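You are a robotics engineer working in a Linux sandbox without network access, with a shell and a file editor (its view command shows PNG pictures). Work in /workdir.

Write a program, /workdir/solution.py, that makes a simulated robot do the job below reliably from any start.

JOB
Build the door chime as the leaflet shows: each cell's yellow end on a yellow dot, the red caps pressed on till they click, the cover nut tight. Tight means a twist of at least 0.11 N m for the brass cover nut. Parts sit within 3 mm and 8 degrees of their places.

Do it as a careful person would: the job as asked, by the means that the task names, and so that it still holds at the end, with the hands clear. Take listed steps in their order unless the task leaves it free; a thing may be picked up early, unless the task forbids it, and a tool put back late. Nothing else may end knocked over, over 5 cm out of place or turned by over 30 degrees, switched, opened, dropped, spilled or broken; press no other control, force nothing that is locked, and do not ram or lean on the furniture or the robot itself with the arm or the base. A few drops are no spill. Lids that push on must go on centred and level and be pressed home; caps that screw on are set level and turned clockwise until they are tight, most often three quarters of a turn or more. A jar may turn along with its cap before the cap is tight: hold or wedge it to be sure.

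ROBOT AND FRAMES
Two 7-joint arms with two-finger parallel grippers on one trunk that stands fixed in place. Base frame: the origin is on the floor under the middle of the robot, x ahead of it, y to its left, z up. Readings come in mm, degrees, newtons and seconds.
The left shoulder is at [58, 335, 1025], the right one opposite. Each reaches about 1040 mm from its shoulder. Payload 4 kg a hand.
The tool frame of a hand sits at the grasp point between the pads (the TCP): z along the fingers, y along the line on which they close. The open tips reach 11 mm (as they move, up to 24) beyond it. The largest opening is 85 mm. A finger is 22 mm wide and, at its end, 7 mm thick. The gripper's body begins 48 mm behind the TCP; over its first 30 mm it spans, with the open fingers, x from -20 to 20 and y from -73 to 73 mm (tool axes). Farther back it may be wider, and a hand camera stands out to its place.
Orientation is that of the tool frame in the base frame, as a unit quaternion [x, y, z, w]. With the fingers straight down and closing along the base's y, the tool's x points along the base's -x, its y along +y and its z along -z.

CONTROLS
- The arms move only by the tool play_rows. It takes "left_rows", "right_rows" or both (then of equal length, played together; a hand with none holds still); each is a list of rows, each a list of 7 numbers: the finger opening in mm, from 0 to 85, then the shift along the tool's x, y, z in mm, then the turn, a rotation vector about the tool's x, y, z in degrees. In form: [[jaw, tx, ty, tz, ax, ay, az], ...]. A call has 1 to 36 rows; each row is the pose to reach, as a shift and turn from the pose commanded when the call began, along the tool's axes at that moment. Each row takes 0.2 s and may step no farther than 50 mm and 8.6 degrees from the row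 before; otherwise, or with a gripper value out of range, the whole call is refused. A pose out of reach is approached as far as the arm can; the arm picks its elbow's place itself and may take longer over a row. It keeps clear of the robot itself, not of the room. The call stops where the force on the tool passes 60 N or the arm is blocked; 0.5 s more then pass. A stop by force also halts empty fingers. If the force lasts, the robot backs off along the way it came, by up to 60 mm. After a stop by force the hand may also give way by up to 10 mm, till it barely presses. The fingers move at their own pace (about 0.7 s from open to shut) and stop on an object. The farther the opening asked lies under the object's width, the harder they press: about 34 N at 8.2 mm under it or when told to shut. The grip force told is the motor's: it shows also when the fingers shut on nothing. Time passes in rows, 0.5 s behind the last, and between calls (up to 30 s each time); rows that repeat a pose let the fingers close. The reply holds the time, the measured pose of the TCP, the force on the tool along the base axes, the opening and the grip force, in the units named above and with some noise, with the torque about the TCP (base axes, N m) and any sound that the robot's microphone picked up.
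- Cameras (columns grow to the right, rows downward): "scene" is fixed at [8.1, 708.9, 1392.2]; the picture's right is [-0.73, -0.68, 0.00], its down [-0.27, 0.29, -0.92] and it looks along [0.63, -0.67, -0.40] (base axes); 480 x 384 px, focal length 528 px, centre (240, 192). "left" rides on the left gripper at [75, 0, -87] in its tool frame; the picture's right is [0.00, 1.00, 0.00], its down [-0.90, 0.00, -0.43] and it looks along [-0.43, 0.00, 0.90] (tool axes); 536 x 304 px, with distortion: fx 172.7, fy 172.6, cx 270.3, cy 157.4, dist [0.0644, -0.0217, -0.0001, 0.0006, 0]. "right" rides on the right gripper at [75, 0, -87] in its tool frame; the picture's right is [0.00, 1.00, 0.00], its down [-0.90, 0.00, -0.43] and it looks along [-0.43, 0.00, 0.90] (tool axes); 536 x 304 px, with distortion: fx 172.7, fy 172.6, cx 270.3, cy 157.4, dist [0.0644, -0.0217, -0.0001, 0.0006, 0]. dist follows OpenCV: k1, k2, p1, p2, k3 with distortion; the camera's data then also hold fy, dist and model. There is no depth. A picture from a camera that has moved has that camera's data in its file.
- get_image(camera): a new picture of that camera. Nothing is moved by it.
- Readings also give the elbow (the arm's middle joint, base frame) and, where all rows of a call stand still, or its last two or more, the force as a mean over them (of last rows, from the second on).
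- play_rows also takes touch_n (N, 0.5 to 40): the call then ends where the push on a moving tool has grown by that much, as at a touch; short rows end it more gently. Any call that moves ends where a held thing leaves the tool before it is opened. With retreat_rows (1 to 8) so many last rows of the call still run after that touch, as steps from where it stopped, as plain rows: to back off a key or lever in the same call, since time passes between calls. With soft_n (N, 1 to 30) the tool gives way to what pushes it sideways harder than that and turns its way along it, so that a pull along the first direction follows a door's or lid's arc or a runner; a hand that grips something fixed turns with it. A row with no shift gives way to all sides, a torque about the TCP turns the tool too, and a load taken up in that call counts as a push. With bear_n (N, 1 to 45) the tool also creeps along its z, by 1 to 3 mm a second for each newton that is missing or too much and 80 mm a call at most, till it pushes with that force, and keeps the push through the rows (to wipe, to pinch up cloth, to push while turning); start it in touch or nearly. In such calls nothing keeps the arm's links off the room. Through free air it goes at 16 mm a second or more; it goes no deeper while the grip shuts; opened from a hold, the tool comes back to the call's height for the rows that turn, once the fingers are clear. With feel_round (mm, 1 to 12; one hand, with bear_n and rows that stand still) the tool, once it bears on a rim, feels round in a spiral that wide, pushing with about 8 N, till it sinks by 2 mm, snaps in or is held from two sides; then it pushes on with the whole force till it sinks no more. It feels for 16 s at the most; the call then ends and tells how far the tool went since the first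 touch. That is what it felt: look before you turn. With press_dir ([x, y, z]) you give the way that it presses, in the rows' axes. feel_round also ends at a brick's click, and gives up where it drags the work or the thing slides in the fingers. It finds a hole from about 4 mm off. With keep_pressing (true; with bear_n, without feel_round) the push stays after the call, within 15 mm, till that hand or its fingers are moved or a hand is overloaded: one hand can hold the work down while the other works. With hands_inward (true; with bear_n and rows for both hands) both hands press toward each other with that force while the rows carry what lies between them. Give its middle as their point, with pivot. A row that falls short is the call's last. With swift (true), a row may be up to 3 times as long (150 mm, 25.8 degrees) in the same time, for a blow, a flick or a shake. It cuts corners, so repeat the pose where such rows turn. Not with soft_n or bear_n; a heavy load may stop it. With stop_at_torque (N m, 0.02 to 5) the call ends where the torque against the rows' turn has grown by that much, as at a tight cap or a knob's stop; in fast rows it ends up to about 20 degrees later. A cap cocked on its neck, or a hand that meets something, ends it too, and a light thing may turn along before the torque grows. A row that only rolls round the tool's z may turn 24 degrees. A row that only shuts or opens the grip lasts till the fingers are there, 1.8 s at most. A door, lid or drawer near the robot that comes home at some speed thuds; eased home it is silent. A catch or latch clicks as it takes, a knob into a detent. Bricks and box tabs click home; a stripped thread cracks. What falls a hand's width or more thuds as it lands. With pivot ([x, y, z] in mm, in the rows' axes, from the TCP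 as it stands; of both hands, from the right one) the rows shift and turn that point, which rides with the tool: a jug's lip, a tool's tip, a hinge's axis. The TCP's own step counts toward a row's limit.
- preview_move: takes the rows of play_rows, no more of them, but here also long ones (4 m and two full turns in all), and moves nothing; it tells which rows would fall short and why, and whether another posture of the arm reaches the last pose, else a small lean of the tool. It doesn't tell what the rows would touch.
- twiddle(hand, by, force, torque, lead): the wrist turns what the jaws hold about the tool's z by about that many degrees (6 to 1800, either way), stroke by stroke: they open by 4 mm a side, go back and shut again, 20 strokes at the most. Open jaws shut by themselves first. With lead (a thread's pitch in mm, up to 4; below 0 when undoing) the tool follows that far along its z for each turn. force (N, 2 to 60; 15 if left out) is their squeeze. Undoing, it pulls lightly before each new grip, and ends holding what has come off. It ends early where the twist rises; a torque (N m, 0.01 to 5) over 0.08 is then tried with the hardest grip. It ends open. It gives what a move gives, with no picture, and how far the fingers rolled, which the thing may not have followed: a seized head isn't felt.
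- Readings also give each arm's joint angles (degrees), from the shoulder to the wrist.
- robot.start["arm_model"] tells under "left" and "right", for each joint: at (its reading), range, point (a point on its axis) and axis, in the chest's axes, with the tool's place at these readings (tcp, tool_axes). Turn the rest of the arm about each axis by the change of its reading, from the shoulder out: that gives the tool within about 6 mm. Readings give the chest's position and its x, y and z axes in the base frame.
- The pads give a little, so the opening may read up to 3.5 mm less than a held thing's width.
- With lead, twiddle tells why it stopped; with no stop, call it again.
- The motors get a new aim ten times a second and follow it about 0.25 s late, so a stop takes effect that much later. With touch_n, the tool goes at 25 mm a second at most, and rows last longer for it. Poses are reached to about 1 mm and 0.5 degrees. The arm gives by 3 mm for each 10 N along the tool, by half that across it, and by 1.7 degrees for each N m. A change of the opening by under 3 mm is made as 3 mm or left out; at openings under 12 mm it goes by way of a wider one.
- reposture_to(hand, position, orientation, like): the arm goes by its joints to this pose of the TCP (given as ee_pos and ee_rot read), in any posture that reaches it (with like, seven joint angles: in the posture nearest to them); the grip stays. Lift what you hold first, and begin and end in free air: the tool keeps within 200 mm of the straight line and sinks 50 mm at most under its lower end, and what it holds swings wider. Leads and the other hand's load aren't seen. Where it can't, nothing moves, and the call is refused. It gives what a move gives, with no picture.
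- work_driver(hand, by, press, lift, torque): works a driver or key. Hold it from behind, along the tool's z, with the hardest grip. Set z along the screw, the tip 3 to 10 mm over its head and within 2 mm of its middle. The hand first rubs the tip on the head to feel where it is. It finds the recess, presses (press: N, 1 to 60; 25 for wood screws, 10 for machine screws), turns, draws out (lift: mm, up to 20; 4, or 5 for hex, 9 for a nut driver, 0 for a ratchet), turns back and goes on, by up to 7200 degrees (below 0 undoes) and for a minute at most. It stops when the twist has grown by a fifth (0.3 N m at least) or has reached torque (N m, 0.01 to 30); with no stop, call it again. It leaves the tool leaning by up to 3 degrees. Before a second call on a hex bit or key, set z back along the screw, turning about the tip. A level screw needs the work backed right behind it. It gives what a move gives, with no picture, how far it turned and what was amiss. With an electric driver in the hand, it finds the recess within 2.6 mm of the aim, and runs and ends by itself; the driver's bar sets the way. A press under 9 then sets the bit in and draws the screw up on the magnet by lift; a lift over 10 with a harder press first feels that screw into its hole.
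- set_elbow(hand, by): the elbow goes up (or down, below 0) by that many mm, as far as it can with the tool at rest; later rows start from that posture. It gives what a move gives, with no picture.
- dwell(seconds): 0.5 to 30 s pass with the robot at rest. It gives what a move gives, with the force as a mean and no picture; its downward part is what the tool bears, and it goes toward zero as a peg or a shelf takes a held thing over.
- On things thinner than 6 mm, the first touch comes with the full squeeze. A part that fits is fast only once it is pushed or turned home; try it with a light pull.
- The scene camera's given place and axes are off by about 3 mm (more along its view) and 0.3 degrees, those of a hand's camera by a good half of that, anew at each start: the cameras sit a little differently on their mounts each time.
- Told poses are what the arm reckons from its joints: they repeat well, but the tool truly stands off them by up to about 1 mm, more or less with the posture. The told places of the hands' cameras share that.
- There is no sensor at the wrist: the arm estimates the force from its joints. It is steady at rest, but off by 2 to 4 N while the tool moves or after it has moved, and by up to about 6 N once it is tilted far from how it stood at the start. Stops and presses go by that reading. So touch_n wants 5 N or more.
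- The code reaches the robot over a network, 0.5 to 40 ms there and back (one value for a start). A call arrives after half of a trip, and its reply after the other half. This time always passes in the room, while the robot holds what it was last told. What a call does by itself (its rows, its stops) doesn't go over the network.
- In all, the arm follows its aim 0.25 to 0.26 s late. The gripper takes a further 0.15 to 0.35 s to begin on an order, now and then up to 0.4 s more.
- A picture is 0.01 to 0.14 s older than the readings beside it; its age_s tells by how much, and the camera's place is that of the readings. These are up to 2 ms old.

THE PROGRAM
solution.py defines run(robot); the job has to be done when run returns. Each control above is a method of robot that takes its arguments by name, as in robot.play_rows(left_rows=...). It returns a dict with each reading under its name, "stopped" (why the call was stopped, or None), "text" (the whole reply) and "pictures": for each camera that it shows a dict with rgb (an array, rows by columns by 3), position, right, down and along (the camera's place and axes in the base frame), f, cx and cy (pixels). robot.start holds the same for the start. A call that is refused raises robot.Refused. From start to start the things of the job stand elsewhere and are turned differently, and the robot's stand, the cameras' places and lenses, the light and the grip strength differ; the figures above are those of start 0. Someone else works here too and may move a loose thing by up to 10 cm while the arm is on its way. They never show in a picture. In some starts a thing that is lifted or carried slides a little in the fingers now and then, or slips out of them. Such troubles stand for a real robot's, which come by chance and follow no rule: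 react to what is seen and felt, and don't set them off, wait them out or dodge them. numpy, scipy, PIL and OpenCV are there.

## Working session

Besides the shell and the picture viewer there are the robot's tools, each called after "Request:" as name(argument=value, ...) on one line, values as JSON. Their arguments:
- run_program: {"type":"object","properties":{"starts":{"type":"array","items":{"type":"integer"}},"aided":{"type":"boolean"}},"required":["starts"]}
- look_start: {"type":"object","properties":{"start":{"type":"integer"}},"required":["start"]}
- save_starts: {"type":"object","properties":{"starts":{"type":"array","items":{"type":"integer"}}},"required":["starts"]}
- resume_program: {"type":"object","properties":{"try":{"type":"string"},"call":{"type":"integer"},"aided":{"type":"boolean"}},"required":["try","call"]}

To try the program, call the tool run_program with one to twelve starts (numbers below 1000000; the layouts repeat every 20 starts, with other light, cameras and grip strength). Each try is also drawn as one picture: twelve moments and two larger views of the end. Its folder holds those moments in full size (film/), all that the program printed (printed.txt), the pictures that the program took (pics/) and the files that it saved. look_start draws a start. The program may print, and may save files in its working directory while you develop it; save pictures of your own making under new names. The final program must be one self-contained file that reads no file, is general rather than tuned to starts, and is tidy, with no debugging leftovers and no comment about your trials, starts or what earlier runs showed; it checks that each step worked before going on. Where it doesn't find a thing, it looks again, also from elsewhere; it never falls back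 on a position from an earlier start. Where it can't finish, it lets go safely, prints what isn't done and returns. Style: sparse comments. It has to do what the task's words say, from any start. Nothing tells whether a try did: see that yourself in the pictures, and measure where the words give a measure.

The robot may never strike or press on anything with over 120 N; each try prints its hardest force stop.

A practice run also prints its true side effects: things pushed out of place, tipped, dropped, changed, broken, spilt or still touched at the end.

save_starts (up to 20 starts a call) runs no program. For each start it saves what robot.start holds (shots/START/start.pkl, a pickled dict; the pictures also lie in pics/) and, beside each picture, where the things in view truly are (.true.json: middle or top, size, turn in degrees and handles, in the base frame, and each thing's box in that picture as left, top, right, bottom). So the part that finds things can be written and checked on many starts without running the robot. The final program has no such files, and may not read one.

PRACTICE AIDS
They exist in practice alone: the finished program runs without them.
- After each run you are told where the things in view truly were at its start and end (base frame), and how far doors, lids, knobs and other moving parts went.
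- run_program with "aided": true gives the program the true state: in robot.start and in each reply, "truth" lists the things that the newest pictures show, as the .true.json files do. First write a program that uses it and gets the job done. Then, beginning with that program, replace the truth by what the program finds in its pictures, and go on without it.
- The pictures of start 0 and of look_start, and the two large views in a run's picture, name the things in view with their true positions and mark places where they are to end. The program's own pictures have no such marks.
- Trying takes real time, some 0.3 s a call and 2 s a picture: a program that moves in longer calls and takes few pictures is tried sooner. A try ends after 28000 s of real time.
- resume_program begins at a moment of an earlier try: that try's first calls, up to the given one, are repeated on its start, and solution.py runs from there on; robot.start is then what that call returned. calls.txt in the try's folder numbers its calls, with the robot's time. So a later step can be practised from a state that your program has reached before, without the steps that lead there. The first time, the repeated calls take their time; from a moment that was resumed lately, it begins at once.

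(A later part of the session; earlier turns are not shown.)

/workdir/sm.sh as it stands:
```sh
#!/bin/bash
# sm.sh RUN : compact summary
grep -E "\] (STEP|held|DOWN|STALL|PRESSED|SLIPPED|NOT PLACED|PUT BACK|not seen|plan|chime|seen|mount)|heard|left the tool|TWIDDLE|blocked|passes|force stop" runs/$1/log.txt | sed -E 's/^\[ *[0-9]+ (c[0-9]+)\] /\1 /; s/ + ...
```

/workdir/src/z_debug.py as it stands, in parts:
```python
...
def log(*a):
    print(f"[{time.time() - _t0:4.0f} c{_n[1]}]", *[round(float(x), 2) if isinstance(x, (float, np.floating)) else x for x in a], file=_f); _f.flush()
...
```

```bash
cd /workdir && cp -r src src_017 && cat > an.sh <<'E'
#!/bin/bash
# an.sh RUN : anomalies only
awk '{ if ($0 ~ /\] STEP/) {step=$NF; n++} ; sub(/^\[ *[0-9]+ /,"[") ; gsub(/ +/," ");
 if ($0 ~ /\] (STALL|SLIPPED|NOT |PUT BACK|not seen|TIPPED|ERECT)/ || $0 ~ /passed its limit|blocked|left the tool|thud|crack/ ) print n, step, substr($0,1,'${2:-150}') }' runs/$1/log.txt | sed -E 's/err \[[^]]*\]//'
E
chmod +x an.sh; for s in 0 6 7 10 12 17; do echo "== $s"; ./an.sh 017_start$s 170 | head -24; done
```

```text
== 0
3 cells [c101] l at [-0.06 39.84 99.29] yaw 0 tilt 0.9  F [-0.4 -0.5 0. ] gap 6.0 0.0 j7 143 spl 21 stopped in row 10 (left hand): the held thing left the 
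3 cells [c101] SLIPPED cell
6 coil [c178] PUT BACK coil
6 coil [c197] STALL coil 0 [ 0.07 -0.5 5.3 ] [-1.3 -1.1 0.4]
14 caps [c365] l at [56. 46.21 64.39] yaw 1 tilt 2.6  F [-0.24 -2.6 3. ] gap 0.0 27.9 j7 142 spl 9 stopped in row 13 (left hand): the arm was blocked; the com
17 cover [c419] PUT BACK cover
17 cover [c433] PUT BACK cover
17 cover [c451] PUT BACK cover
17 cover [c469] PUT BACK cover
17 cover [c488] PUT BACK cover
17 cover [c506] PUT BACK cover
== 6
6 coil [c171] STALL coil 0 [-0.68 -0.53 5.5 ] [-0.4 -0.9 0.4]
17 cover [c409] NOT PLACED
== 7
13 caps [c323] NOT PLACED
13 caps [c341] STALL cap 0 [ 0.62 0.85 11.5 ] [-0.5 -0.1 -0.9]
13 caps [c343] STALL cap 1 [-1.39 -0.44 11.4 ] [-0.1 1.7 0.3]
13 caps [c345] STALL cap 2 [ 1.02 0.94 11.6 ] [-0.4 2.2 0.5]
13 caps [c354] STALL cap 0 [ 0.39 -0.02 11. ] [-0.6 0.7 0. ]
13 caps [c356] STALL cap 1 [ 0.39 1.68 10.9 ] [-1.4 0.4 -2.3]
13 caps [c358] STALL cap 2 [ 0.69 -0.32 11.1 ] [-0.3 0.8 0. ]
13 caps [c367] STALL cap 0 [-0.23 0.02 10.9 ] [ 0.3 0.6 -0.1]
13 caps [c369] STALL cap 1 [ 0.67 -0.18 11.1 ] [ 1.4 1.4 -0.2]
13 caps [c371] STALL cap 2 [-0.73 0.52 11. ] [ 0.2 1. -0.1]
13 caps [c373] PUT BACK cap
13 caps [c390] STALL cap 0 [ 0.21 -0.03 12.5 ] [ 0.2 -0.2 -0.2]
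13 caps [c392] STALL cap 1 [ 0.11 0.17 12.5 ] [-0.4 0.2 -0.3]
13 caps [c394] STALL cap 2 [-1.08 0.68 12.5 ] [-0.3 0.8 0. ]
13 caps [c403] STALL cap 0 [ 0.2 -0.36 12.7 ] [ 0.5 0.7 -2.4]
13 caps [c405] STALL cap 1 [-0.39 1.84 12.3 ] [ 0.5 2. -0.5]
13 caps [c407] STALL cap 2 [ 0.2 -0.56 12.4 ] [-0.7 1.3 -1.7]
13 caps [c416] STALL cap 0 [ 0.23 0.3 12.2 ] [-0.5 1.3 0. ]
13 caps [c418] STALL cap 1 [-0.47 -0.7 12.7 ] [-0.4 0.1 0.9]
13 caps [c420] STALL cap 2 [-0.47 0. 12.3 ] [ 0.7 1.1 -1. ]
13 caps [c422] PUT BACK cap
13 caps [c439] STALL cap 0 [ 0.14 0.86 12.7 ] [0.1 0.9 0.7]
13 caps [c441] STALL cap 1 [-0.16 -0.84 12.6 ] [-0.1 0.2 -2. ]
13 caps [c443] STALL cap 2 [ 0.34 0.06 12.6 ] [-0.1 0.6 -1.4]
== 10
6 coil [c159] not seen
8 grommets [c213] SLIPPED grommet
13 caps [c335] r at [-56.76 46.21 64.4 ] yaw 0 tilt 1.8  F [ 2.2 -0.61 4.3 ] gap 0.0 29.2 j7 139 spl 43 stopped in row 12 (right hand): the force on the too
16 caps [c396] PUT BACK cap
== 12
6 coil [c170] STALL coil 0 [ 0.23 -0.03 6.7 ] [ 0.6 -0.1 1.1]
12 bar [c282] r at [217.95 -33.91 93.4 ] yaw -97 tilt 0.2  F [1.4 0.49 0.1 ] gap 10.8 0.1 j7 66 spl 2 stopped in row 3 (right hand): the held thing left
12 bar [c282] SLIPPED short bar
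16 caps [c387] PUT BACK cap
== 17
6 coil [c168] STALL coil 0 [-0.13 -0.7 4.9 ] [ 2. 2.2 -0.3]
```

```bash
cd /workdir && awk '/STEP nut/{f=1} f' runs/017_start17/log.txt | grep -E "TWIDDLE|PRESSED|DOWN|chime|held|STALL" | sed -E 's/^\[ *[0-9]+ (c[0-9]+)\] /\1 /; s/ +/ /g' | cut -c1-330; for s in 0 6 7 10 12 17; do ./sm.sh 017_start$s | grep -E "PRESSED|DOWN cell" | head -9 | awk '{ if ($2=="PRESSED") printf "P%s:%s ", $3,$4; else {gsub(/\[/,"");gsub(/\]/,""); printf "D%s ", $6} } END {print ""}'; done
```

```text
c410 chime [-0.77 0.49 -0.1 ] 0.97 1249 [0.02 0.03 0.02] -0.01
c410 held [ 0.06 -0.06 0. 0. -0. -0. ] 0.62 29 [0.15 0.15 0. 0. 0. 0. ] True
c415 DOWN nut 0 [ 0.31 -0.01 5.9 ] [1.4 1.2 0.3]
c421 chime [-0.19 0.25 0.17] 0.98 982 [0.02 0.03 0.02] -0.01
c427 r at [58.13 -1.22 77.8 ] yaw 112 tilt 0.4 err [0. 0. 0.] F [-1.49 0.91 0.1 ] gap 34.0 0.1 j7 -90 spl -47 TWIDDLE fingers rolled: 720.0 | strokes: 5
c431 chime [ 0. -0.15 -0.02] 0.98 986 [0.02 0.03 0.02] -0.0
c437 r at [58.54 -0.86 75. ] yaw 111 tilt 0.4 err [0. 0. 0.] F [-0.29 1.2 -0.8 ] gap 34.0 0.1 j7 -93 spl -35 TWIDDLE fingers rolled: 720.0 | strokes: 5
c441 chime [0.19 0.26 0.03] 0.98 989 [0.02 0.03 0.02] -0.0
c447 r at [58.45 -1.04 72.6 ] yaw 112 tilt 0.8 err [0. 0. 0.] F [-0.39 0.6 -0.3 ] gap 34.0 0.0 j7 -92 spl -31 TWIDDLE fingers rolled: 720.0 | strokes: 5
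c451 chime [-0.18 0.08 0.01] 0.98 983 [0.02 0.04 0.02] 0.0
c457 r at [57.83 -1.03 76.2 ] yaw -78 tilt 0.3 err [0. 0. 0.] F [0.42 2.4 1.3 ] gap 34.0 0.0 j7 60 spl 57 TWIDDLE fingers rolled: 2.0 | strokes: 2 | stopped: the twist at the wrist rose to the torque asked for
c461 PRESSED 6 0.9 [ 0.8 -1.4 0.2] 1
D1.79 P20:1.49 D-0.11 P20:-0.61 D0.39 P20:-0.01 D5.5 P20:-0.5 P8:0.5 
D-0.1 P20:-0.0 D-0.7 P20:-0.3 D0.7 P20:-0.1 D-1. P20:0.1 P8:-0.0 
D0.7 P20:-0.2 D0.4 P20:0.0 D0.8 P20:-0.5 D0.8 P20:-0.6 P8:0.0 
D1.9 P20:-0.5 D-0.5 P20:-0.1 D-0.5 P20:0.1 D0 P20:-0.6 P8:-0.0 
D1.3 P20:-0.1 D-1.3 P20:-0.2 D1.1 P20:0.8 D-1.7 P20:-0.6 P8:-0.1 
D0.5 P20:-0.2 D-0.8 P20:0.1 D0.5 P20:-0.4 D-0.2 P20:0.1 P8:-0.2 
```

```bash
cd /workdir && ./sm.sh 017_start0 | awk '/plan cover/{f=1} f' | grep -E "held|seen|plan" | head -8; echo; awk '/c35[6-9]\]|c36[0-9]\]/' runs/017_start0/log.txt | sed -E 's/^\[ *[0-9]+ (c[0-9]+)\] /\1 /; s/ +/ /g' | cut -c1-200 | tail -16; for s in 0 6 7 10 12 17; do ./sm.sh 017_start$s | awk '/plan cap/{f=1} /plan cover/{f=0} f' | grep -E "PRESSED|heard" | awk '{ if ($2=="PRESSED") printf "P%s:%s ", $3,$4; else printf "snap " } END {print ""}'; done; echo; for s in 10 12; do awk '/STEP caps/{c++} c==4' runs/017_start$s/log.txt | sed -E 's/^\[ *[0-9]+ (c[0-9]+)\] /\1 /; s/ +/ /g' | cut -c1-170 | head -28; done
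```

```text
c408 plan cover right 122.79 [246.06 203.17 0 ] [-5. 0 64.72 0 0. 0 ]
c413 seen [ 0.11 1.08 0 0 0. 0.06] [0.957983193277311]
c419 held [-0.21 -5.51 -1.03 -6.47 0.23 0.3 ] 0.95 818 [0.07 0.07 0.07 0.08 0.1 0.03] True
c423 plan cover right 140.45 [246.72 213.64 0.86] [-5. 0 64.72 0 0. 0 ]
c427 seen [-0.36 -7.81 -0.86 0 0 0.35] [0.9758909853249476]
c433 held [ 0.43 -5.76 -1.33 -6.92 0.08 0.31] 0.96 818 [0.07 0.07 0.07 0.08 0.1 0.03] True
c437 plan cover right 144.81 [246.2 215.81 0.95] [-5. 0 64.72 0 0. 0 ]
c441 seen [-0.2 -8.54 0 0 0 0.31] [0.6613924050632911]

c359 PRESSED 38 0.59 [ 4.9 -1.4 23.2] 0
c360 l at [56.1 45.72 64.59] yaw 1 tilt 1.8 err [ 0.1 0.72 -13.41] F [ 1.37 4.78 21.9 ] gap 0.0 24.0 j7 143 spl 5 
c361 l at [-0.51 38.94 65.99] yaw 1 tilt 1.6 err [ -0.51 -1.06 -34.01] F [ 0.29 -0.8 0. ] gap 0.0 27.0 j7 144 spl 18 
c362 view 66 left offer 
c362 chime [ 0. 0.13 -0.01] 0.98 128 [0.07 0.06 0.03] 0.2
c363 l at [54.89 45.52 78.29] yaw 1 tilt 6.6 err [-1.11 0.52 0.29] F [ 0.2 -0.1 0.7] gap 0.0 27.5 j7 141 spl 15 
c364 l at [55.89 45.81 63.79] yaw 1 tilt 1.9 err [-0.11 0.81 24.63] F [-0.27 1.9 26.3 ] gap 0.0 24.4 j7 143 spl 6 {'touch_n': 40} heard: snap
c365 l at [56. 46.21 64.39] yaw 1 tilt 2.6 err [-0. 1.21 46.06] F [-0.24 -2.6 3. ] gap 0.0 27.9 j7 142 spl 9 stopped in row 13 (left hand): the arm was blocked; the commanded pose is now the measured 
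c365 PRESSED 50 0.39 [-2.6 0.2 3. ] 1
c366 l at [55.37 44.22 67.99] yaw 1 tilt 1.8 err [ -0.63 -0.78 -10.01] F [-1.89 0.93 -0.5 ] gap 0.0 27.5 j7 142 spl 6 
c366 STEP caps
c366 plan cap left 0.53 [-378.11 -29.73 -0. ] [ 0. 0. 25.5 0. 0. 15. ]
c367 l at [-379.23 -29.57 58.19] yaw 15 tilt 0.1 err [-0.68 2.07 0.2 ] F [-0.1 0. -0.2] gap 24.0 0.1 j7 167 spl 8 
c368 view 67 left hover cap
c368 seen [-0.39 -0.84 0. 0. -0. 0. ] [1.0]
c369 l at [-377.95 -30.89 40.19] yaw 15 tilt 0.1 err [-0.24 1.15 0.2 ] F [-0.19 0.4 1.2 ] gap 24.0 0.0 j7 166 spl 8 
snap P38:-0.3 P38:0.59 snap P50:0.39 snap P38:-0.41 snap P38:-0.31 
snap P38:0.4 snap P38:-0.1 snap P38:0.3 snap P38:-0.2 
snap 
P38:0.6 snap P50:0.4 snap P38:-0.1 snap P38:-0.1 
snap P38:-0.3 snap P38:-0.5 snap P38:-0.6 
snap P38:-0.3 snap P38:0.1 snap P38:-0.2 snap P38:-0.2 

c378 STEP caps
c378 plan cap left 71.2 [-347.64 131.03 -0. ] [ 0. 5.4 27.36 -10.21 -10.21 -89.58]
c379 l at [-231.4 7.32 91.6 ] yaw 165 tilt 7.9 err [ 0.08 -0.01 0.1 ] F [ 1.4 -0.7 0.5] gap 24.1 0.0 j7 16 spl -84 
c380 l at [-354.01 126.21 58.5 ] yaw -90 tilt 12.9 err [-0.17 -1.17 -0.86] F [ 1.6 0.9 -0.4] gap 24.1 0.1 j7 -61 spl -124 
c381 view 73 left hover cap
c381 seen [-0.35 -1.33 -0. -0. 0. -0. ] [1.0]
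c382 l at [-352.12 126.91 41.7 ] yaw -90 tilt 13.0 err [ 0.4 -0.12 0.34] F [ 1.1 0.1 -0.4] gap 24.1 0.0 j7 -60 spl -126 
c383 l at [-352.42 127.31 26.4 ] yaw -90 tilt 12.9 err [ 0.1 0.28 -0.46] F [ 1.5 -0.6 -1.4] gap 24.1 0.2 j7 -59 spl -129 {'touch_n': 7} 
c384 l at [-352.42 127.21 26.5 ] yaw -90 tilt 12.9 err [ 0.05 0.04 -0.13] F [ 1.6 -0.7 -1. ] gap 14.0 24.1 j7 -59 spl -129 
c385 l at [-353.42 126.81 39.5 ] yaw -90 tilt 12.9 err [-0.97 -0.38 0.93] F [ 0.6 0.8 -0.8] gap 14.0 24.5 j7 -60 spl -126 
c386 l at [-134.16 40.9 97.6 ] yaw 103 tilt 12.9 err [ 0.59 0.62 -0.3 ] F [ 0.3 1.7 -0.8] gap 13.7 23.9 j7 58 spl -54 
c387 l at [ 0.04 41.33 99.8 ] yaw 0 tilt 13.2 err [ 0.04 1.33 -0.2 ] F [ 0.1 -1.4 0.2] gap 13.7 23.9 j7 140 spl -6 
c388 view 74 left offer cap
c388 chime [-0.04 -0.04 -0.15] 1.0 63 [0.11 1.17 0.14] 0.2
c389 l at [ 0.04 40.13 99.7 ] yaw 0 tilt 12.7 err [ 0.04 0.13 -0.3 ] F [ 1. 0.2 -0.5] gap 13.7 23.1 j7 140 spl -6 
c390 view 75 left offer cap
c390 chime [ 0.39 -0.21 -0.24] 1.0 68 [0.09 0.98 0.12] 0.35
c391 l at [ -0.16 40.33 130.5 ] yaw -0 tilt 12.9 err [-0.16 0.33 0.5 ] F [ 1.2 -0.2 -0.8] gap 13.7 23.8 j7 141 spl -4 
c392 view 76 left offer cap
c392 chime [ 0.4 -0.06 -0.15] 1.0 77 [0.09 0.78 0.11] 0.07
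c393 l at [ 0.24 40.23 160.2 ] yaw -0 tilt 12.9 err [0.24 0.23 0.2 ] F [0.2 0.4 0.6] gap 13.7 24.2 j7 141 spl -3 
c394 view 77 left offer cap
c394 chime [ 0.43 0.23 -0.17] 0.99 71 [0.11 0.64 0.13] 0.1
c395 l at [ 0.14 40.73 99.9 ] yaw 0 tilt 12.9 err [ 0.14 0.73 -0.1 ] F [ 1.8 -1.5 -0.5] gap 13.7 23.5 j7 139 spl -3 
c396 view 78 left offer cap
c396 chime [ 0.05 -0. -0.14] 1.0 62 [0.12 3. 0.15] 0.22
c396 PUT BACK cap
c397 l at [-216.66 40.15 96.2 ] yaw 166 tilt 12.7 err [ 0.67 -0.43 -0.38] F [ 2.5 -1.4 0.4] gap 13.7 23.9 j7 12 spl -77 
c370 STEP caps
c370 plan cap left 19.02 [-381.84 184.26 -0. ] [ 0. 1.67 26.21 -3.14 -3.14 -89.96]
c371 l at [-40.24 -45.59 77.2 ] yaw 0 tilt 0.4 err [0. 0. 0.] F [0.51 1.8 1.4 ] gap 0.0 22.7 j7 115 spl 167 ELBOW 
c372 l at [-257.15 13.9 90. ] yaw 170 tilt 2.4 err [ 0.05 -0.22 -0.2 ] F [ 0.09 -0.8 1.7 ] gap 24.0 0.1 j7 -12 spl 84 
c373 l at [-384.65 183.86 55.8 ] yaw -90 tilt 4.0 err [-0.62 -0.8 -1.11] F [-0.11 -0.9 0.8 ] gap 24.0 0.1 j7 -92 spl 61 
c374 view 66 left hover cap
c374 seen [-1.14 -0.7 0. -0. -0. 0. ] [0.8888888888888888]
c375 l at [-383.26 183.15 39.3 ] yaw -90 tilt 4.1 err [ 0.08 -0.36 0.39] F [ 1.3 -0.21 2.5 ] gap 24.0 0.1 j7 -93 spl 66 
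c376 l at [-383.06 183.05 23.8 ] yaw -90 tilt 4.0 err [ 0.28 -0.47 -0.61] F [-0.8 -0.19 2.1 ] gap 24.0 0.0 j7 -94 spl 69 {'touch_n': 7} 
c377 l at [-383.16 183.05 24.2 ] yaw -90 tilt 4.0 err [ 0.04 -0.23 0.09] F [-0.6 0. 2.7] gap 14.0 20.4 j7 -94 spl 69 
c378 l at [-383.25 183.95 36.7 ] yaw -90 tilt 4.1 err [-0.07 0.78 0.55] F [-0.01 -1.3 -0.8 ] gap 14.0 21.4 j7 -93 spl 67 
c379 l at [-383.16 183.65 35.8 ] yaw -90 tilt 4.1 err [0. 0. 0.] F [ 0.4 -0.6 -0.5] gap 14.0 20.8 j7 -86 spl 26 ELBOW 
c380 l at [-147.41 42.79 96.6 ] yaw 103 tilt 4.1 err [-0.39 -0.8 -0.42] F [-0.2 0.4 1.9] gap 14.0 20.9 j7 27 spl 159 
c381 l at [-63.22 41.3 98.6 ] yaw 44 tilt 3.8 err [-63.22 1.3 -1.4 ] F [-0.7 -0.29 1.5 ] gap 14.0 21.2 j7 73 spl 178 
c382 view 67 left offer cap
c382 chime [0.05 0.88 0.29] 0.97 56 [0.14 0.43 0.18] -0.45
c383 l at [-63.42 41.3 98.6 ] yaw 44 tilt 3.9 err [0. 0. 0.] F [-0.7 -0.29 1.5 ] gap 14.0 20.6 j7 73 spl 178 ELBOW 
c384 l at [-60.43 40.68 98.8 ] yaw 41 tilt 4.0 err [-60.43 0.68 -1.2 ] F [ 0.8 -0.31 2. ] gap 14.0 21.1 j7 74 spl 186 
c385 view 68 left offer cap
c385 chime [0.25 0.19 0.05] 0.92 72 [0.29 0.17 0.09] -0.38
c385 held [-0.67 0.24 -0. -0. -0. -0. ] 0.8 16 [0.18 0.23 0. 0. 0. 0. ] True
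c386 l at [-57.76 38.71 98.7 ] yaw 40 tilt 4.0 err [-97.99 84.53 27.7 ] F [-0.2 -0.5 1. ] gap 14.0 20.7 j7 76 spl 186 
c387 l at [-51.43 30.75 95.9 ] yaw 36 tilt 4.1 err [-72.07 59.66 21.76] F [0.5 0.4 0.6] gap 14.0 20.9 j7 80 spl 181 
c387 PUT BACK cap
c388 l at [-51.33 30.65 95.9 ] yaw 36 tilt 4.1 err [0. 0. 0.] F [0.5 0.4 0.6] gap 14.0 20.7 j7 80 spl 181 ELBOW 
c389 l at [-283.81 44.46 93.4 ] yaw -160 tilt 4.1 err [0.9 0.6 0.09] F [ 1.89 -1.12 0.1 ] gap 14.0 21.3 j7 -44 spl 115 
c390 l at [-383.56 182.97 43.1 ] yaw -90 tilt 3.9 err [-0.3 -0.2 -1.1] F [0.11 0.7 1.1 ] gap 14.0 20.7 j7 -93 spl 68 
c391 l at [-383.06 183.06 24.4 ] yaw -90 tilt 3.9 err [ 0.2 -0.1 0.2] F [1.91 1.18 2.4 ] gap 14.0 21.0 j7 -95 spl 74 {'touch_n': 7} 
```

```bash
cd /workdir && wc -l src/*.py && cat src/d_job.py
```

```text
  275 src/a_vision.py
  173 src/b_parts.py
  156 src/c_hand.py
  596 src/d_job.py
   47 src/z_debug.py
 1247 total


# ---------------------------------------------------------------- the job

TRANSIT, LANE = 68.0, 45.0
# Places in the chime's frame, and the hand's pitch, from which the bench is looked over.
OVERVIEWS = {"left": [(-170, -10, 130, 0), (-340, -10, 130, 0), (-420, 130, 170, 25), (-260, 90, 160, 20)],
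             "right": [(0, -20, 130, 0), (170, -10, 130, 0), (290, -10, 130, 0), (280, 130, 180, 25),
                       (190, 130, 180, 25)]}
FIXTURES = ([(pose(), (230, 125, PLATE_TOP)), (pose(STUD_X), (10, 10, STUD_TOP))]
            + [(pose(-30, y), (100, 3, 20)) for y in (-27.5, 27.5)]
            + [(pose(x, y), (8, 8, PIN_TOP)) for x, y in (*PINS, (-102.5, 0), (42.5, 0))])
KIT = {COVER: 1, LONG_BAR: 1, SHORT_BAR: 1, CLAMP: 1, COIL: 1, CELL: 4, CAP: 4, GROMMET: 4, NUT: 1}
# Heights over its seat: where a part first meets the chime, where it counts as in, where it is sent;
# and the push that it may get.
SEATING = {CELL: (9, 6, -6, 25), CLAMP: (9.5, 2.5, -3, 10), COIL: (8, 2.5, -3, 8), GROMMET: (22, 2.5, -2, 14),
           LONG_BAR: (12, 4, 2, 10), SHORT_BAR: (12, 4, 2, 10), CAP: (8, 4, -3, 14), COVER: (17, 2.5, -3, 12),
           NUT: (12.3, 9, 0, 8)}
PRESSES = {CELL: (20, 38), CLAMP: (8, 20), COIL: (8, 20), LONG_BAR: (8, 15), SHORT_BAR: (8, 15), COVER: (8, 20)}
COVER_SEAT, NUT_SEAT = pose(z=PLATE_TOP), pose(STUD_X, 0, 47)
TIGHT = 0.17


class Failure(Exception):
    pass


def aligned(T, other):
    """T, or T turned half round, whichever is more like the other pose."""
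    return T @ pose(yaw=180 * (T[:3, 0] @ other[:3, 0] < 0))


def distances(points, T, size):
    p = apply(inv(T), points) - [0, 0, size[2] / 2]
    return np.linalg.norm(np.maximum(np.abs(p) - np.divide(size, 2), 0), axis=-1)


class Job:
    def __init__(self, robot):
        self.robot = robot
        self.left, self.right = Hand(robot, "left"), Hand(robot, "right")
        self.active = self.chime = self.bench = self.sides = None
        self.leaflets = []
        self.needed = dict(KIT)
        self.loose = {part: [] for part in KIT}
        self.built = []

    # ------------------------------------------------------------ getting about

    def park(self, hand):
        y = 400 if hand is self.left else -330
        if self.chime is not None:
            y = self.chime[1, 3] + (430 if hand is self.left else -310)
        goal = hand.facing(pose(310, y, hand.shoulder[2] + 100), 0 if hand is self.left else -60)
        if hand.chime is None:
            hand.raise_elbow()
            hand.move(goal)
        else:
            self.travel(hand, goal, above=50)

    def use(self, hand):
        if self.active not in (None, hand):
            self.park(self.active)
        self.active = hand

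    def cruise(self, hand):
        """The TCP's height over the bench at which fingers and load pass over everything."""
        return TRANSIT + (max(24, hand.grip[2, 3]) if hand.load else 24)

    def travel(self, hand, goal, above=0, lane=LANE, jaw=None, rest=2):
        """Goes to goal above everything on the bench, keeping in front of the leaflet."""
        hand.raise_elbow()
        C = hand.chime if self.bench is None else self.bench
        turn = abs(hand.coordinates(goal)[6] - hand.coordinates(hand.aim)[6])
        height = self.cruise(hand) + above
        if hand.load:
            lane = min(lane, 75 - hand.load.size[0 if turn > 25 else 1] / 2)
        for extra in (0, 40):
            ends = []
            for H in (hand.aim, goal):
                u, v, w = apply(inv(C), H[:3, 3])
                lifted = raised(H, max(0, height + extra - w))
                ends.append([lifted, pose(*C[:3, 1] * min(0, lane - v)) @ lifted])
            way = ends[0] + ends[1][::-1]
            if apart(hand.aim, goal) < 40 and turn < 20 and not extra:
                way = [raised(H, max(hand.aim[2, 3], goal[2, 3]) - H[2, 3]) for H in (hand.aim, goal)]
            care = {"touch_n": 15} if extra else {}
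            if not hand.move(*map(hand.leaned, way + [goal]), jaw=jaw, rest=rest, **care):
                return
        raise Failure("the hand's way is blocked")

    def obstacles(self, ignore=None):
        boxes = [(self.chime @ T, size) for T, size in FIXTURES]
        boxes += [(self.chime @ seat, part.size) for part, seat in self.built]
        boxes += [(T, part.size) for part in KIT for T in self.likely(part) if T is not ignore]
        return boxes

    def crowding(self, poses, gap, ignore):
        """A cost for each pose of a hand that comes near other things."""
        points = np.array([apply(H, envelope(gap)) for H in poses])
        cost = np.zeros(len(poses))
        for T, (length, width, height) in self.obstacles(ignore):
            if apart(T, poses[0]) < 250:
                cost += 40 * np.maximum(3 - distances(points, T, (length, width, height - 3)).min(1), 0)
        for leaflet in self.leaflets:
            cost += 8 * np.maximum(16 - distances(points, *leaflet).min(1), 0)
        return cost

    # ------------------------------------------------------------ finding the way round

    def find_chime(self, hand):
        hand.raise_elbow()
        for x, y in ((400, -70), (480, -70), (400, -220), (400, 80)):
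            hand.move(hand.facing(pose(x, y, hand.shoulder[2] + 90)), jaw=85, rest=2)
            view = hand.look()
            for z in hand.shoulder[2] - np.array([120, 150, 90, 180]):
                for rough, in candidates(view, PLATE, np.array([x + 80, y, z]), 280):
                    fit = lying([view], PLATE, rough, 8, 30)
                    fit = lying([view], PLATE, fit.pose, 4, 10)
                    if fit.score > 0.7 and fit.support > 60:
                        return aligned(fit.pose, pose(yaw=-90) if self.chime is None else self.chime)
        raise Failure("the chime's base was not found")

    def calibrate(self, hand):
        """Feels the base's height, then fits camera mount and base to views from four sides."""
        self.use(hand)
        for again in range(3):
            hand.chime = self.find_chime(hand) if again or self.chime is None else self.chime
            bed = hand.facing(hand.chime @ pose(-30, 0, BED_TOP + 24))
            self.travel(hand, raised(bed, 20), jaw=0)
            self.touch(hand, raised(bed, -20), slack=35)
            C = raised(hand.chime, hand.at[2, 3] - bed[2, 3])
            views = []
            for k in range(4):
                H = hand.facing(C @ pose(-30 * hand.sign, 0, 100)) @ pose(yaw=hand.sign * 90 * k)
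                hand.move(*([] if k else [raised(hand.aim, 60)]), hand.leaned(H), jaw=85, rest=2)
                views.append(hand.look())
            mount, C = fit_mount(views, C)
            log("mount", hand.side, mount, untwist(C), [lying([v], PLATE, C, 2).score for v in views])  #D
            if abs(mount[:3]).max() < 6 and all(Fit([v], PLATE.shape, C, np.zeros(6), 2).score > 0.6 for v in views):
                hand.mount, hand.chime = mount, C
                return views
        raise Failure("the chime's base could not be measured")

    def touch(self, hand, goal, slack=1e9, force=7, step=10):
        """Moves towards goal until the hand meets something within slack of it."""
        for _ in range(3):
            stopped = hand.move(goal, step=step, touch_n=force)
            if not stopped or np.linalg.norm(hand.at[:3, 3] - goal[:3, 3]) < slack:
                break
        return stopped

    def read_dots(self, views):
        """Turns the chime's frame so that the dots lie in the cradles, and tells each one's side."""
        def yellow(C):
            return np.array([[np.mean([share(view, "brass", apply(C, cylinder(5, BED_TOP, BED_TOP, x, y)))
                                       for view in views]) for y in (-DOT_Y, DOT_Y)] for x in CRADLES])

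        turn = max(pose(), pose(yaw=180), key=lambda T: np.ptp(yellow(self.right.chime @ T), axis=1).sum())
        self.chime = self.right.chime = self.right.chime @ turn
        log("dots", yellow(self.chime).tolist())  #D
        return np.where(yellow(self.chime).argmax(1), 1, -1)

    def overviews(self, hand, shift=0):
        self.use(hand)
        views = []
        for u, v, w, pitch in OVERVIEWS[hand.side]:
            H = hand.facing(self.bench @ pose(u + shift, v, w)) @ twist([0, 0, 0, 0, -pitch, 0])
            self.travel(hand, H, jaw=85, lane=130 if hand.aim[2, 3] > H[2, 3] - 55 else LANE)
            views.append(hand.look())
        return views

    def find_leaflets(self, views):
        """Leaning boxes for the leaflets, from the white along their feet."""
        us, vs = np.arange(-640, 320, 4), np.arange(80, 170, 2)
        grid = apply(self.bench, np.dstack([*np.meshgrid(us, vs), np.zeros((len(vs), len(us)))]))
        white, count = 0, 1e-6
        for view in views:
            colour, seen = view.colours_at(grid)
            seen &= np.linalg.norm(grid - view.eye, axis=2) < 400
            white, count = white + likeness(colour, "white") * seen, count + seen
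        white = white / count > 0.4
        foot = int(np.argmax(white[:, us > -300].sum(1) > 50))
        runs = ndimage.label(ndimage.binary_closing(white[max(foot - 4, 0):foot + 5].any(0), np.ones(5)))[0]
        for run, in ndimage.find_objects(runs):
            u0, u1 = us[run][0] - 2, us[run][-1] + 2
            if u1 - u0 > 60:
                T = self.bench @ pose((u0 + u1) / 2, vs[foot] - 3) @ twist([0, 0, 0, -23, 0, 0])
                self.leaflets.append((T @ pose(0, 100, -100), (u1 - u0, 200, 400)))
                log("leaflet", u0, u1, vs[foot])  #D

    def likely(self, part):
        return self.loose[part][:self.needed[part]]

    def spot(self, view, part, centre, radius):
        """Sightings of loose parts of this kind: those on the bench and on no other known thing."""
        solids = [apply(T, box(length, 0, 100, height, 0, -width / 2)) for T, (length, width, height) in self.leaflets]
        solids += [solids_of(PLATE, self.chime)] + [solids_of(p, self.chime @ T) for p, T in self.built]
        solids += [solids_of(p, T) for p in KIT if p.size[0] > part.size[0] for T in self.likely(p)]
        free = view.without(solids)
        fits = []
        for fit in sightings(view, part, np.r_[centre[:2], self.chime[2, 3]], radius):
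            middle = apply(fit.pose, [[[0, 0, part.size[2] / 2]]])
            ring = apply(fit.pose, cylinder(part.size[0] + 24, 0, 0))
            if free.colours_at(middle)[1].all() and (part.period or share(free, "wood", ring) > 0.5):
                fits.append(fit)
        return fits

    def survey(self, views, part):
        """Where the views show parts of this kind, the surest first."""
        heaps = []
        for view in views:
            for fit in self.spot(view, part, apply(view.tool, [-30, 0, 0]), 240):
                heap = next((h for h in heaps if apart(h[0].pose, fit.pose) < 12), [])
                if not heap:
                    heaps.append(heap)
                heap.append(fit)
        heaps.sort(key=lambda heap: -sum(fit.score ** 2 for fit in heap))
        log("stock", part.name, [(np.round(h[0].pose[:2, 3]).tolist(), [round(f.score, 1) for f in h]) for h in heaps])  #D
        return [max(heap, key=lambda fit: fit.support * fit.score).pose for heap in heaps]

    def prepare(self):
        self.park(self.left)
        self.sides = self.read_dots(self.calibrate(self.right))
        self.bench = self.chime
        views = self.overviews(self.right)
        self.calibrate(self.left)
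        if apart(self.left.chime, self.chime) > 6:
            self.chime = self.right.chime = raised(self.left.chime, self.chime[2, 3] - self.left.chime[2, 3])
        views += self.overviews(self.left)
        self.find_leaflets(views)
        for part in KIT:
            self.loose[part] = self.survey(views, part)

    def search(self, part, shift):
        for hand in sorted((self.left, self.right), key=lambda hand: hand is not self.active):
            self.loose[part] = self.survey(self.overviews(hand, shift), part)
            if self.loose[part]:
                break

    def look_for_lost(self, hand, part):
        u, v, _ = apply(inv(self.bench), hand.at[:3, 3])
        self.travel(hand, hand.facing(self.bench @ pose(u, min(v, LANE), 130)), jaw=85)
        TAG[0] = "lost " + part.name  #D
        found = [T for T in self.survey([hand.look()], part) if all(apart(T, P) > 10 for P in self.loose[part])]
        self.loose[part] = found[:1] + self.loose[part]

    # ------------------------------------------------------------ taking a part

    def plan(self, hand, part, T, seat):
        """The best grip for taking the part from T to its seat, and what it costs."""
        options = []
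        for pitch in (0, 4, 8, 13, -4, -8):
            grips = [part.grip(yaw, pitch) for yaw in part.turns]
            taking = [T @ G for G in grips]
            placing = np.array([hand.strain(self.chime @ seat @ G) for G in grips])
            cost = (self.crowding(taking, part.width + 10, T) + [hand.strain(H) for H in taking]
                    + (placing if part.period == 360 else placing.min()) + 2.5 * abs(pitch))
            options.append((cost.min() + 4 * (hand is not self.active), grips[cost.argmin()]))
            if cost.min() < 2.5 * abs(pitch) + 10:
                break
        return min(options, key=lambda option: option[0])

    def fetch(self, part, seat):
        """Takes one loose part of this kind, and returns the hand that holds it."""
        searches = 0
        for _ in range(12):
            if not self.loose[part]:
                if searches == 3:
                    break
                self.search(part, (0, 60, -60)[searches])
                searches += 1
                continue
            cost, G, hand, T = min(((*self.plan(hand, part, T, seat), hand, T) for T in self.likely(part)
                                    for hand in (self.left, self.right)), key=lambda option: option[0])
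            log("plan", part.name, hand.side, cost, (inv(self.chime) @ T)[:3, 3], untwist(G))  #D
            TAG[0] = "hover " + part.name  #D
            self.use(hand)
            if part is COVER:
                self.watch(hand, hand.facing(hand.chime))
            self.travel(hand, raised(T @ G, part.size[2] - part.tips + 22), jaw=part.width + 10)
            view = hand.look()
            now = self.identify(view, part, T)
            self.loose[part] = [P for P in self.loose[part] if P is not T]
            if now is None:
                continue
            if apart(now, T) < 8 and abs(wrap(yaw_of(now) - yaw_of(T))) < 10:
                if self.grasp(hand, part, now, G):
                    return hand
            self.loose[part].insert(0, now)
        raise Failure(f"no {part.name} could be found and picked up")

    def identify(self, view, part, T):
        """The part that was last seen at T, as it lies now."""
        others = [P for P in self.likely(part) if P is not T]
        for radius in (20, 130):
            fits = [fit for fit in self.spot(view, part, T[:3, 3], radius)
                    if all(apart(fit.pose, P) > 10 for P in others)]
            if not fits and radius == 20:
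                fits = [fit for fit in [lying([view], part, T)] if fit.score > 0.6 and shows(view, part, fit.pose)]
            if fits:
                now = max(fits, key=lambda fit: fit.score - apart(fit.pose, T) / 500).pose
                log("seen", untwist(inv(T) @ now), [f.score for f in fits])  #D
                if part.period != 360:
                    turn = wrap(yaw_of(now) - yaw_of(T), part.period) if part.period else 0
                    now = pose(*now[:3, 3], yaw_of(T) + turn)
                return now
        log("not seen")  #D
        return None

    def grasp(self, hand, part, T, G):
        goal = hand.leaned(T @ G)
        hand.move(hand.leaned(raised(goal, part.size[2] - part.tips + 4)))
        self.touch(hand, goal)
        if hand.at[2, 3] - goal[2, 3] < 3:
            hand.set_jaw(part.width - part.squeeze)
        if not hand.holds(part):
            hand.set_jaw(part.width + 10)
            hand.rise(part.size[2] + 20)
            return False
        # The pads centre the part and square it to themselves.
        G = inv(T) @ hand.at
        turn = pose(yaw=yaw_of(G) - (wrap(yaw_of(G), 180) if part.period else 0))
        x, _, z, _, pitch, _ = untwist(inv(turn) @ G)
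        hand.load, hand.origin = part, hand.at
        hand.grip = (turn if part.period else pose()) @ twist([x, 0, z, 0, pitch, 0])
        hand.rise(12, step=6)
        return True

    def put_back(self, hand):
        part = hand.load
        log("PUT BACK", part.name)  #D
        self.travel(hand, raised(hand.origin, 20))
        self.touch(hand, hand.origin, step=3)
        T = hand.origin @ inv(hand.grip)
        self.loose[part].insert(0, pose(*T[:3, 3], yaw_of(T)))
        hand.set_jaw(part.width + 10)
        hand.rise(part.size[2] + 20)

    # ------------------------------------------------------------ putting it in

    def track(self, hand, view):
        """Follows the base, which stands loose. Returns how far it has moved, None if it is not seen."""
        carried = [solids_of(hand.load, hand.at @ inv(hand.grip))] if hand.load else []

        def measure(C):
            if not self.needed[COVER]:
                return lying([view.without(carried)], COVER, C @ COVER_SEAT, 5, 1)
            solids = [solids_of(part, C @ T) for part, T in self.built]
            return Fit([view.without(solids + carried)], PLATE.shape, C, [3, 3, 0, 0, 0, 1.5], 7)

        fit = measure(hand.chime)
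        log("chime", untwist(inv(hand.chime) @ fit.pose)[[0, 1, 5]], fit.score, fit.support, fit.sigma[[0, 1, 5]], fit.swell)  #D
        if fit.score < 0.6:
            rough = candidates(view.without(carried), PLATE, hand.chime[:3, 3], 130)
            fit = max([fit] + [measure(measure(aligned(T, hand.chime)).pose) for T, in rough], key=lambda f: f.score)
        if fit.score < 0.6 or fit.sigma[:2].max() > 0.4:
            return None
        x, y, _, _, _, yaw = untwist(inv(hand.chime) @ fit.pose)
        for owner in (self, self.left, self.right):
            owner.chime = owner.chime @ pose(x, y, 0, yaw)
        return np.hypot(x, y) + abs(yaw)

    def watch(self, hand, H):
        """Looks at the base from over its middle, with the hand turned like H."""
        local = inv(hand.chime) @ H
        local[:3, 3] = 0, 40 * np.sin(np.radians(yaw_of(local))), max(100, self.cruise(hand))
        if hand.load is COVER:
            self.travel(hand, raised(H, 55))
            TAG[0] = "offer cover"  #D
            return hand.look()
        for height in (0, 0, 30, 60, 0):
            self.travel(hand, raised(hand.chime @ local, height))
            TAG[0] = "offer " + (hand.load.name if hand.load else "")  #D
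            view = hand.look()
            moved = self.track(hand, view)
            if moved is not None and moved < 10:
                return view
        raise Failure("the chime's base went out of sight")

    def check_grip(self, hand, view):
        """Measures how the part sits in the fingers. Tells whether that is still known well."""
        part, T = hand.load, hand.at @ inv(hand.grip)
        fit = Fit([view], part.shape, T, part.play, 4)
        shift = untwist(inv(T) @ fit.pose)
        log("held", shift, fit.score, fit.support, fit.sigma, shows(view, part, fit.pose))  #D
        seen = fit.support > 100 or fit.score > 0.3 and shows(view, part, fit.pose)
        if not seen or abs(shift).max() > (5 if part.period else 2):
            return False
        hand.grip = inv(fit.pose) @ hand.at
        return True

    def approach(self, hand, goal, entry):
        """Comes down in short steps, each of which corrects the last one's error."""
        over = raised(goal, entry + 9)
        hand.move(raised(over, max(0, hand.aim[2, 3] - over[2, 3])), over)
        for height in (6, 3.5, 1.5):
            hand.move(raised(goal, entry + height), step=3, rest=1)

    def tuck(self, hand, goal, seat):
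        """Dips a cell's flat end into its cradle, draws it against the wall there and levels the cell."""
        end = hand.chime @ seat @ pose(-CELL.size[0] / 2)

        def at(shift, height, lean):
            return end @ twist([-shift, 0, height, 0, -lean, 0]) @ inv(end) @ goal

        self.approach(hand, at(-2, 0, 7), 9)
        hand.move(at(-2, 6, 7), step=2)
        if hand.at[2, 3] - at(-2, 6, 7)[2, 3] > 1.3:
            return None
        hand.move(at(1, 6, 7), at(1.3, 6.2, 3.5), at(1.6, 6.4, 0), at(2, 3, 0), step=1.2)
        return at(2, 0, 0)

    def lower(self, hand, goal):
        """Lowers the part, working it past an edge in small circles. Tells whether it went in."""
        _, inside, depth, push = SEATING[hand.load]
        k = np.arange(1, 25)
        circles = np.interp(k, [0, 4, 20, 24], [0, 1, 1.8, 0]) * np.exp(1j * k * np.pi / 4)
        for again in range(3):
            if again:
                hand.move(*(pose(c.real, c.imag, height - 1.5 - n / 10) @ goal @ pose(yaw=0.5 * abs(c) * np.sin(2 * n))
                            for n, c in zip(k, circles)))
            hand.move(raised(goal, depth), step=2, touch_n=push)
            height = hand.at[2, 3] - goal[2, 3]
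            log("DOWN" if height < inside else "STALL", hand.load.name, again, hand.chime[:3, :3].T @ (hand.at[:3, 3] - goal[:3, 3]), hand.force)  #D
            if height < inside:
                hand.move(hand.at)
                return True
        return False

    def turned(self, hand, seat):
        """Of the ways round in which the held part fits its seat, the easiest for the hand."""
        yaws = {360: (0,), 180: (0, 180), 0: (90, 75, 105, 60, 120, -90)}[hand.load.period]

        def effort(S):
            H = hand.chime @ S @ hand.grip
            return hand.strain(H) + bool(hand.load.period) * abs(wrap(yaw_of(H) - yaw_of(hand.aim))) / 10

        return min((seat @ pose(yaw=yaw) for yaw in yaws), key=effort)

    def insert(self, hand, seat):
        """Brings the held part into its seat, and tells whether it went in."""
        entry = SEATING[hand.load][0]
        seat = self.turned(hand, seat)
        for _ in range(3):
            if not self.check_grip(hand, self.watch(hand, hand.chime @ seat @ hand.grip)):
                break
            goal = hand.chime @ seat @ hand.grip
            goal = hand.chime @ pose(*OFF.get(hand.load.name, lambda: (0, 0))()) @ inv(hand.chime) @ goal  #D
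            if hand.load is CELL:
                # Its cradle grips it, so once it is in there it cannot be lifted without the base.
                tucked = self.tuck(hand, goal, seat)
                if tucked is not None:
                    hand.move(raised(tucked, -6), step=2, touch_n=25)
                    log("DOWN cell", hand.chime[:3, :3].T @ (hand.at[:3, 3] - tucked[:3, 3]), hand.force)  #D
                    hand.move(hand.at)
                    return True
            else:
                self.approach(hand, goal, entry)
                if self.lower(hand, goal):
                    return True
            TAG[0] = "stall"; hand.look()  #D
            hand.rise(entry + 5 + goal[2, 3] - hand.aim[2, 3], step=3)
        return False

    def is_home(self, hand, part, seat):
        """Presses on the part to feel whether it lies all the way down."""
        top = apply(seat, [part.grip_x, 0, part.size[2]])
        return part not in PRESSES or any(self.press(hand, top, force) < 1.5 for force in PRESSES[part])

    def take_out(self, hand, part, H):
        """Grips the part again where the hand let go of it, and lays it back on the bench."""
        origin = hand.origin
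        self.travel(hand, raised(H, 30), jaw=part.width + 4)
        if not self.grasp(hand, part, raised(H, 1.5) @ inv(hand.grip), hand.grip):
            return False
        hand.origin = origin
        self.put_back(hand)
        return True

    def install(self, part, seat):
        for _ in range(6):
            try:
                hand = self.fetch(part, seat)
                if not self.insert(hand, seat):
                    self.put_back(hand)
                    continue
                hand.set_jaw(part.width + 4)
                released = hand.aim
                hand.move(raised(hand.aim, 8), raised(hand.aim, max(SEATING[part][0], part.size[2] - part.tips) + 12),
                          step=8, rest=1)
                TAG[0] = "placed " + part.name  #D
                if shows(hand.look(), part, hand.chime @ seat @ pose(z=6 if part is NUT else 0)):
                    if self.is_home(hand, part, seat):
                        self.needed[part] -= 1
                        self.built.append((part, seat))
                        return hand
                    log("NOT HOME")  #D
                    if part is CELL:
                        break
                    if self.take_out(hand, part, released):
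                        continue
                log("NOT PLACED")  #D
            except Slipped:
                log("SLIPPED", part.name)  #D
                pass
            self.look_for_lost(self.active, part)
        raise Failure(f"the {part.name} did not go into its place")

    def press(self, hand, top, force):
        """Pushes on a point of the chime with shut fingers. Returns how far over it they come to rest."""
        goal = pose(*apply(hand.chime, top) + [0, 0, 24], yaw_of(hand.aim))
        self.travel(hand, raised(goal, 14), jaw=0, rest=4)
        hand.move(raised(goal, -4 - force / 2.4), step=2.5, touch_n=min(force, 40))
        if force > 40:
            hand.move(raised(hand.aim, -force / 2.4), step=2, rest=2)
        height = hand.at[2, 3] - goal[2, 3]
        log("PRESSED", force, height, hand.force, hand.clicks)  #D
        hand.move(raised(goal, 14), step=8)
        return height

    # ------------------------------------------------------------ the steps

    def fit_cap(self, x, y):
        clicks = self.left.clicks + self.right.clicks
        hand = self.install(CAP, pose(x, y, 28))
        for force in (38, 50, 50):
            height = self.press(hand, (x, y, 40), force)
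            if self.left.clicks + self.right.clicks > clicks:
                return
            self.watch(hand, hand.aim)
        if height > 0.3:
            raise Failure("a cap does not click")

    def fit_nut(self):
        hand = self.install(NUT, NUT_SEAT)
        yaw = hand.bearing(hand.aim) + hand.sign * (150 + 50 * hand.sign)
        height = 6.0
        for _ in range(8):
            self.travel(hand, pose(*apply(hand.chime @ NUT_SEAT, [0, 0, 55]), yaw), jaw=32)
            TAG[0] = "nut"  #D
            self.track(hand, hand.look())
            goal = pose(*apply(hand.chime @ NUT_SEAT, [0, 0, NUT.tips + 24]), yaw)
            self.approach(hand, raised(goal, height), 10)
            self.touch(hand, raised(goal, height), step=3)
            tight = hand.twiddle(720, TIGHT)
            height = float(np.clip(hand.at[2, 3] - goal[2, 3], 1, 6))
            hand.move(raised(hand.aim, 24), jaw=32, step=8)
            if tight:
                height = self.press(hand, apply(NUT_SEAT, [0, 0, NUT.size[2]]), 6)
                if height < 2:
                    return
        raise Failure("the nut is not tight")

    def steps(self):
        for x, side in zip(CRADLES, self.sides):
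            yield "cells", partial(self.install, CELL, pose(x, 0, BED_TOP, 90 * side))
        yield "clamp", partial(self.install, CLAMP, pose(-30, 0, 26))
        yield "coil", partial(self.install, COIL, pose(90, 0, PLATE_TOP, 90))
        for x, y in PINS:
            yield "grommets", partial(self.install, GROMMET, pose(x, y, COLLAR_TOP))
        yield "long bar", partial(self.install, LONG_BAR, pose(0, 45, 24))
        yield "short bar", partial(self.install, SHORT_BAR, pose(0, -45, 24))
        for x, y in PINS:
            yield "caps", partial(self.fit_cap, x, y)
        yield "cover", partial(self.install, COVER, COVER_SEAT)
        yield "nut", self.fit_nut

    def finish(self):
        hand = self.active or self.right
        if hand.load:
            self.put_back(hand)
        if hand.chime is not None:
            self.park(hand)


def run(robot):
    job = Job(robot)
    todo = [("all steps", job.prepare)]
    try:
        left = restore(job)  #D
        if not left:  #D
            job.prepare()  #F
        todo = list(job.steps())
        todo = todo[-(left or 99):]  #D
        while todo:
            log("STEP", todo[0][0]); dump(job, len(todo))  #D
            todo[0][1]()
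            del todo[0]
        print("The chime is built.")
    except (Failure, robot.Refused) as trouble:
        print(f"Stopped: {trouble}. Not done: {', '.join(dict.fromkeys(name for name, _ in todo))}.")
    try:
        job.finish()
    except (Failure, Slipped, robot.Refused) as trouble:
        print(f"The hand could not be put aside: {trouble!r}")
```

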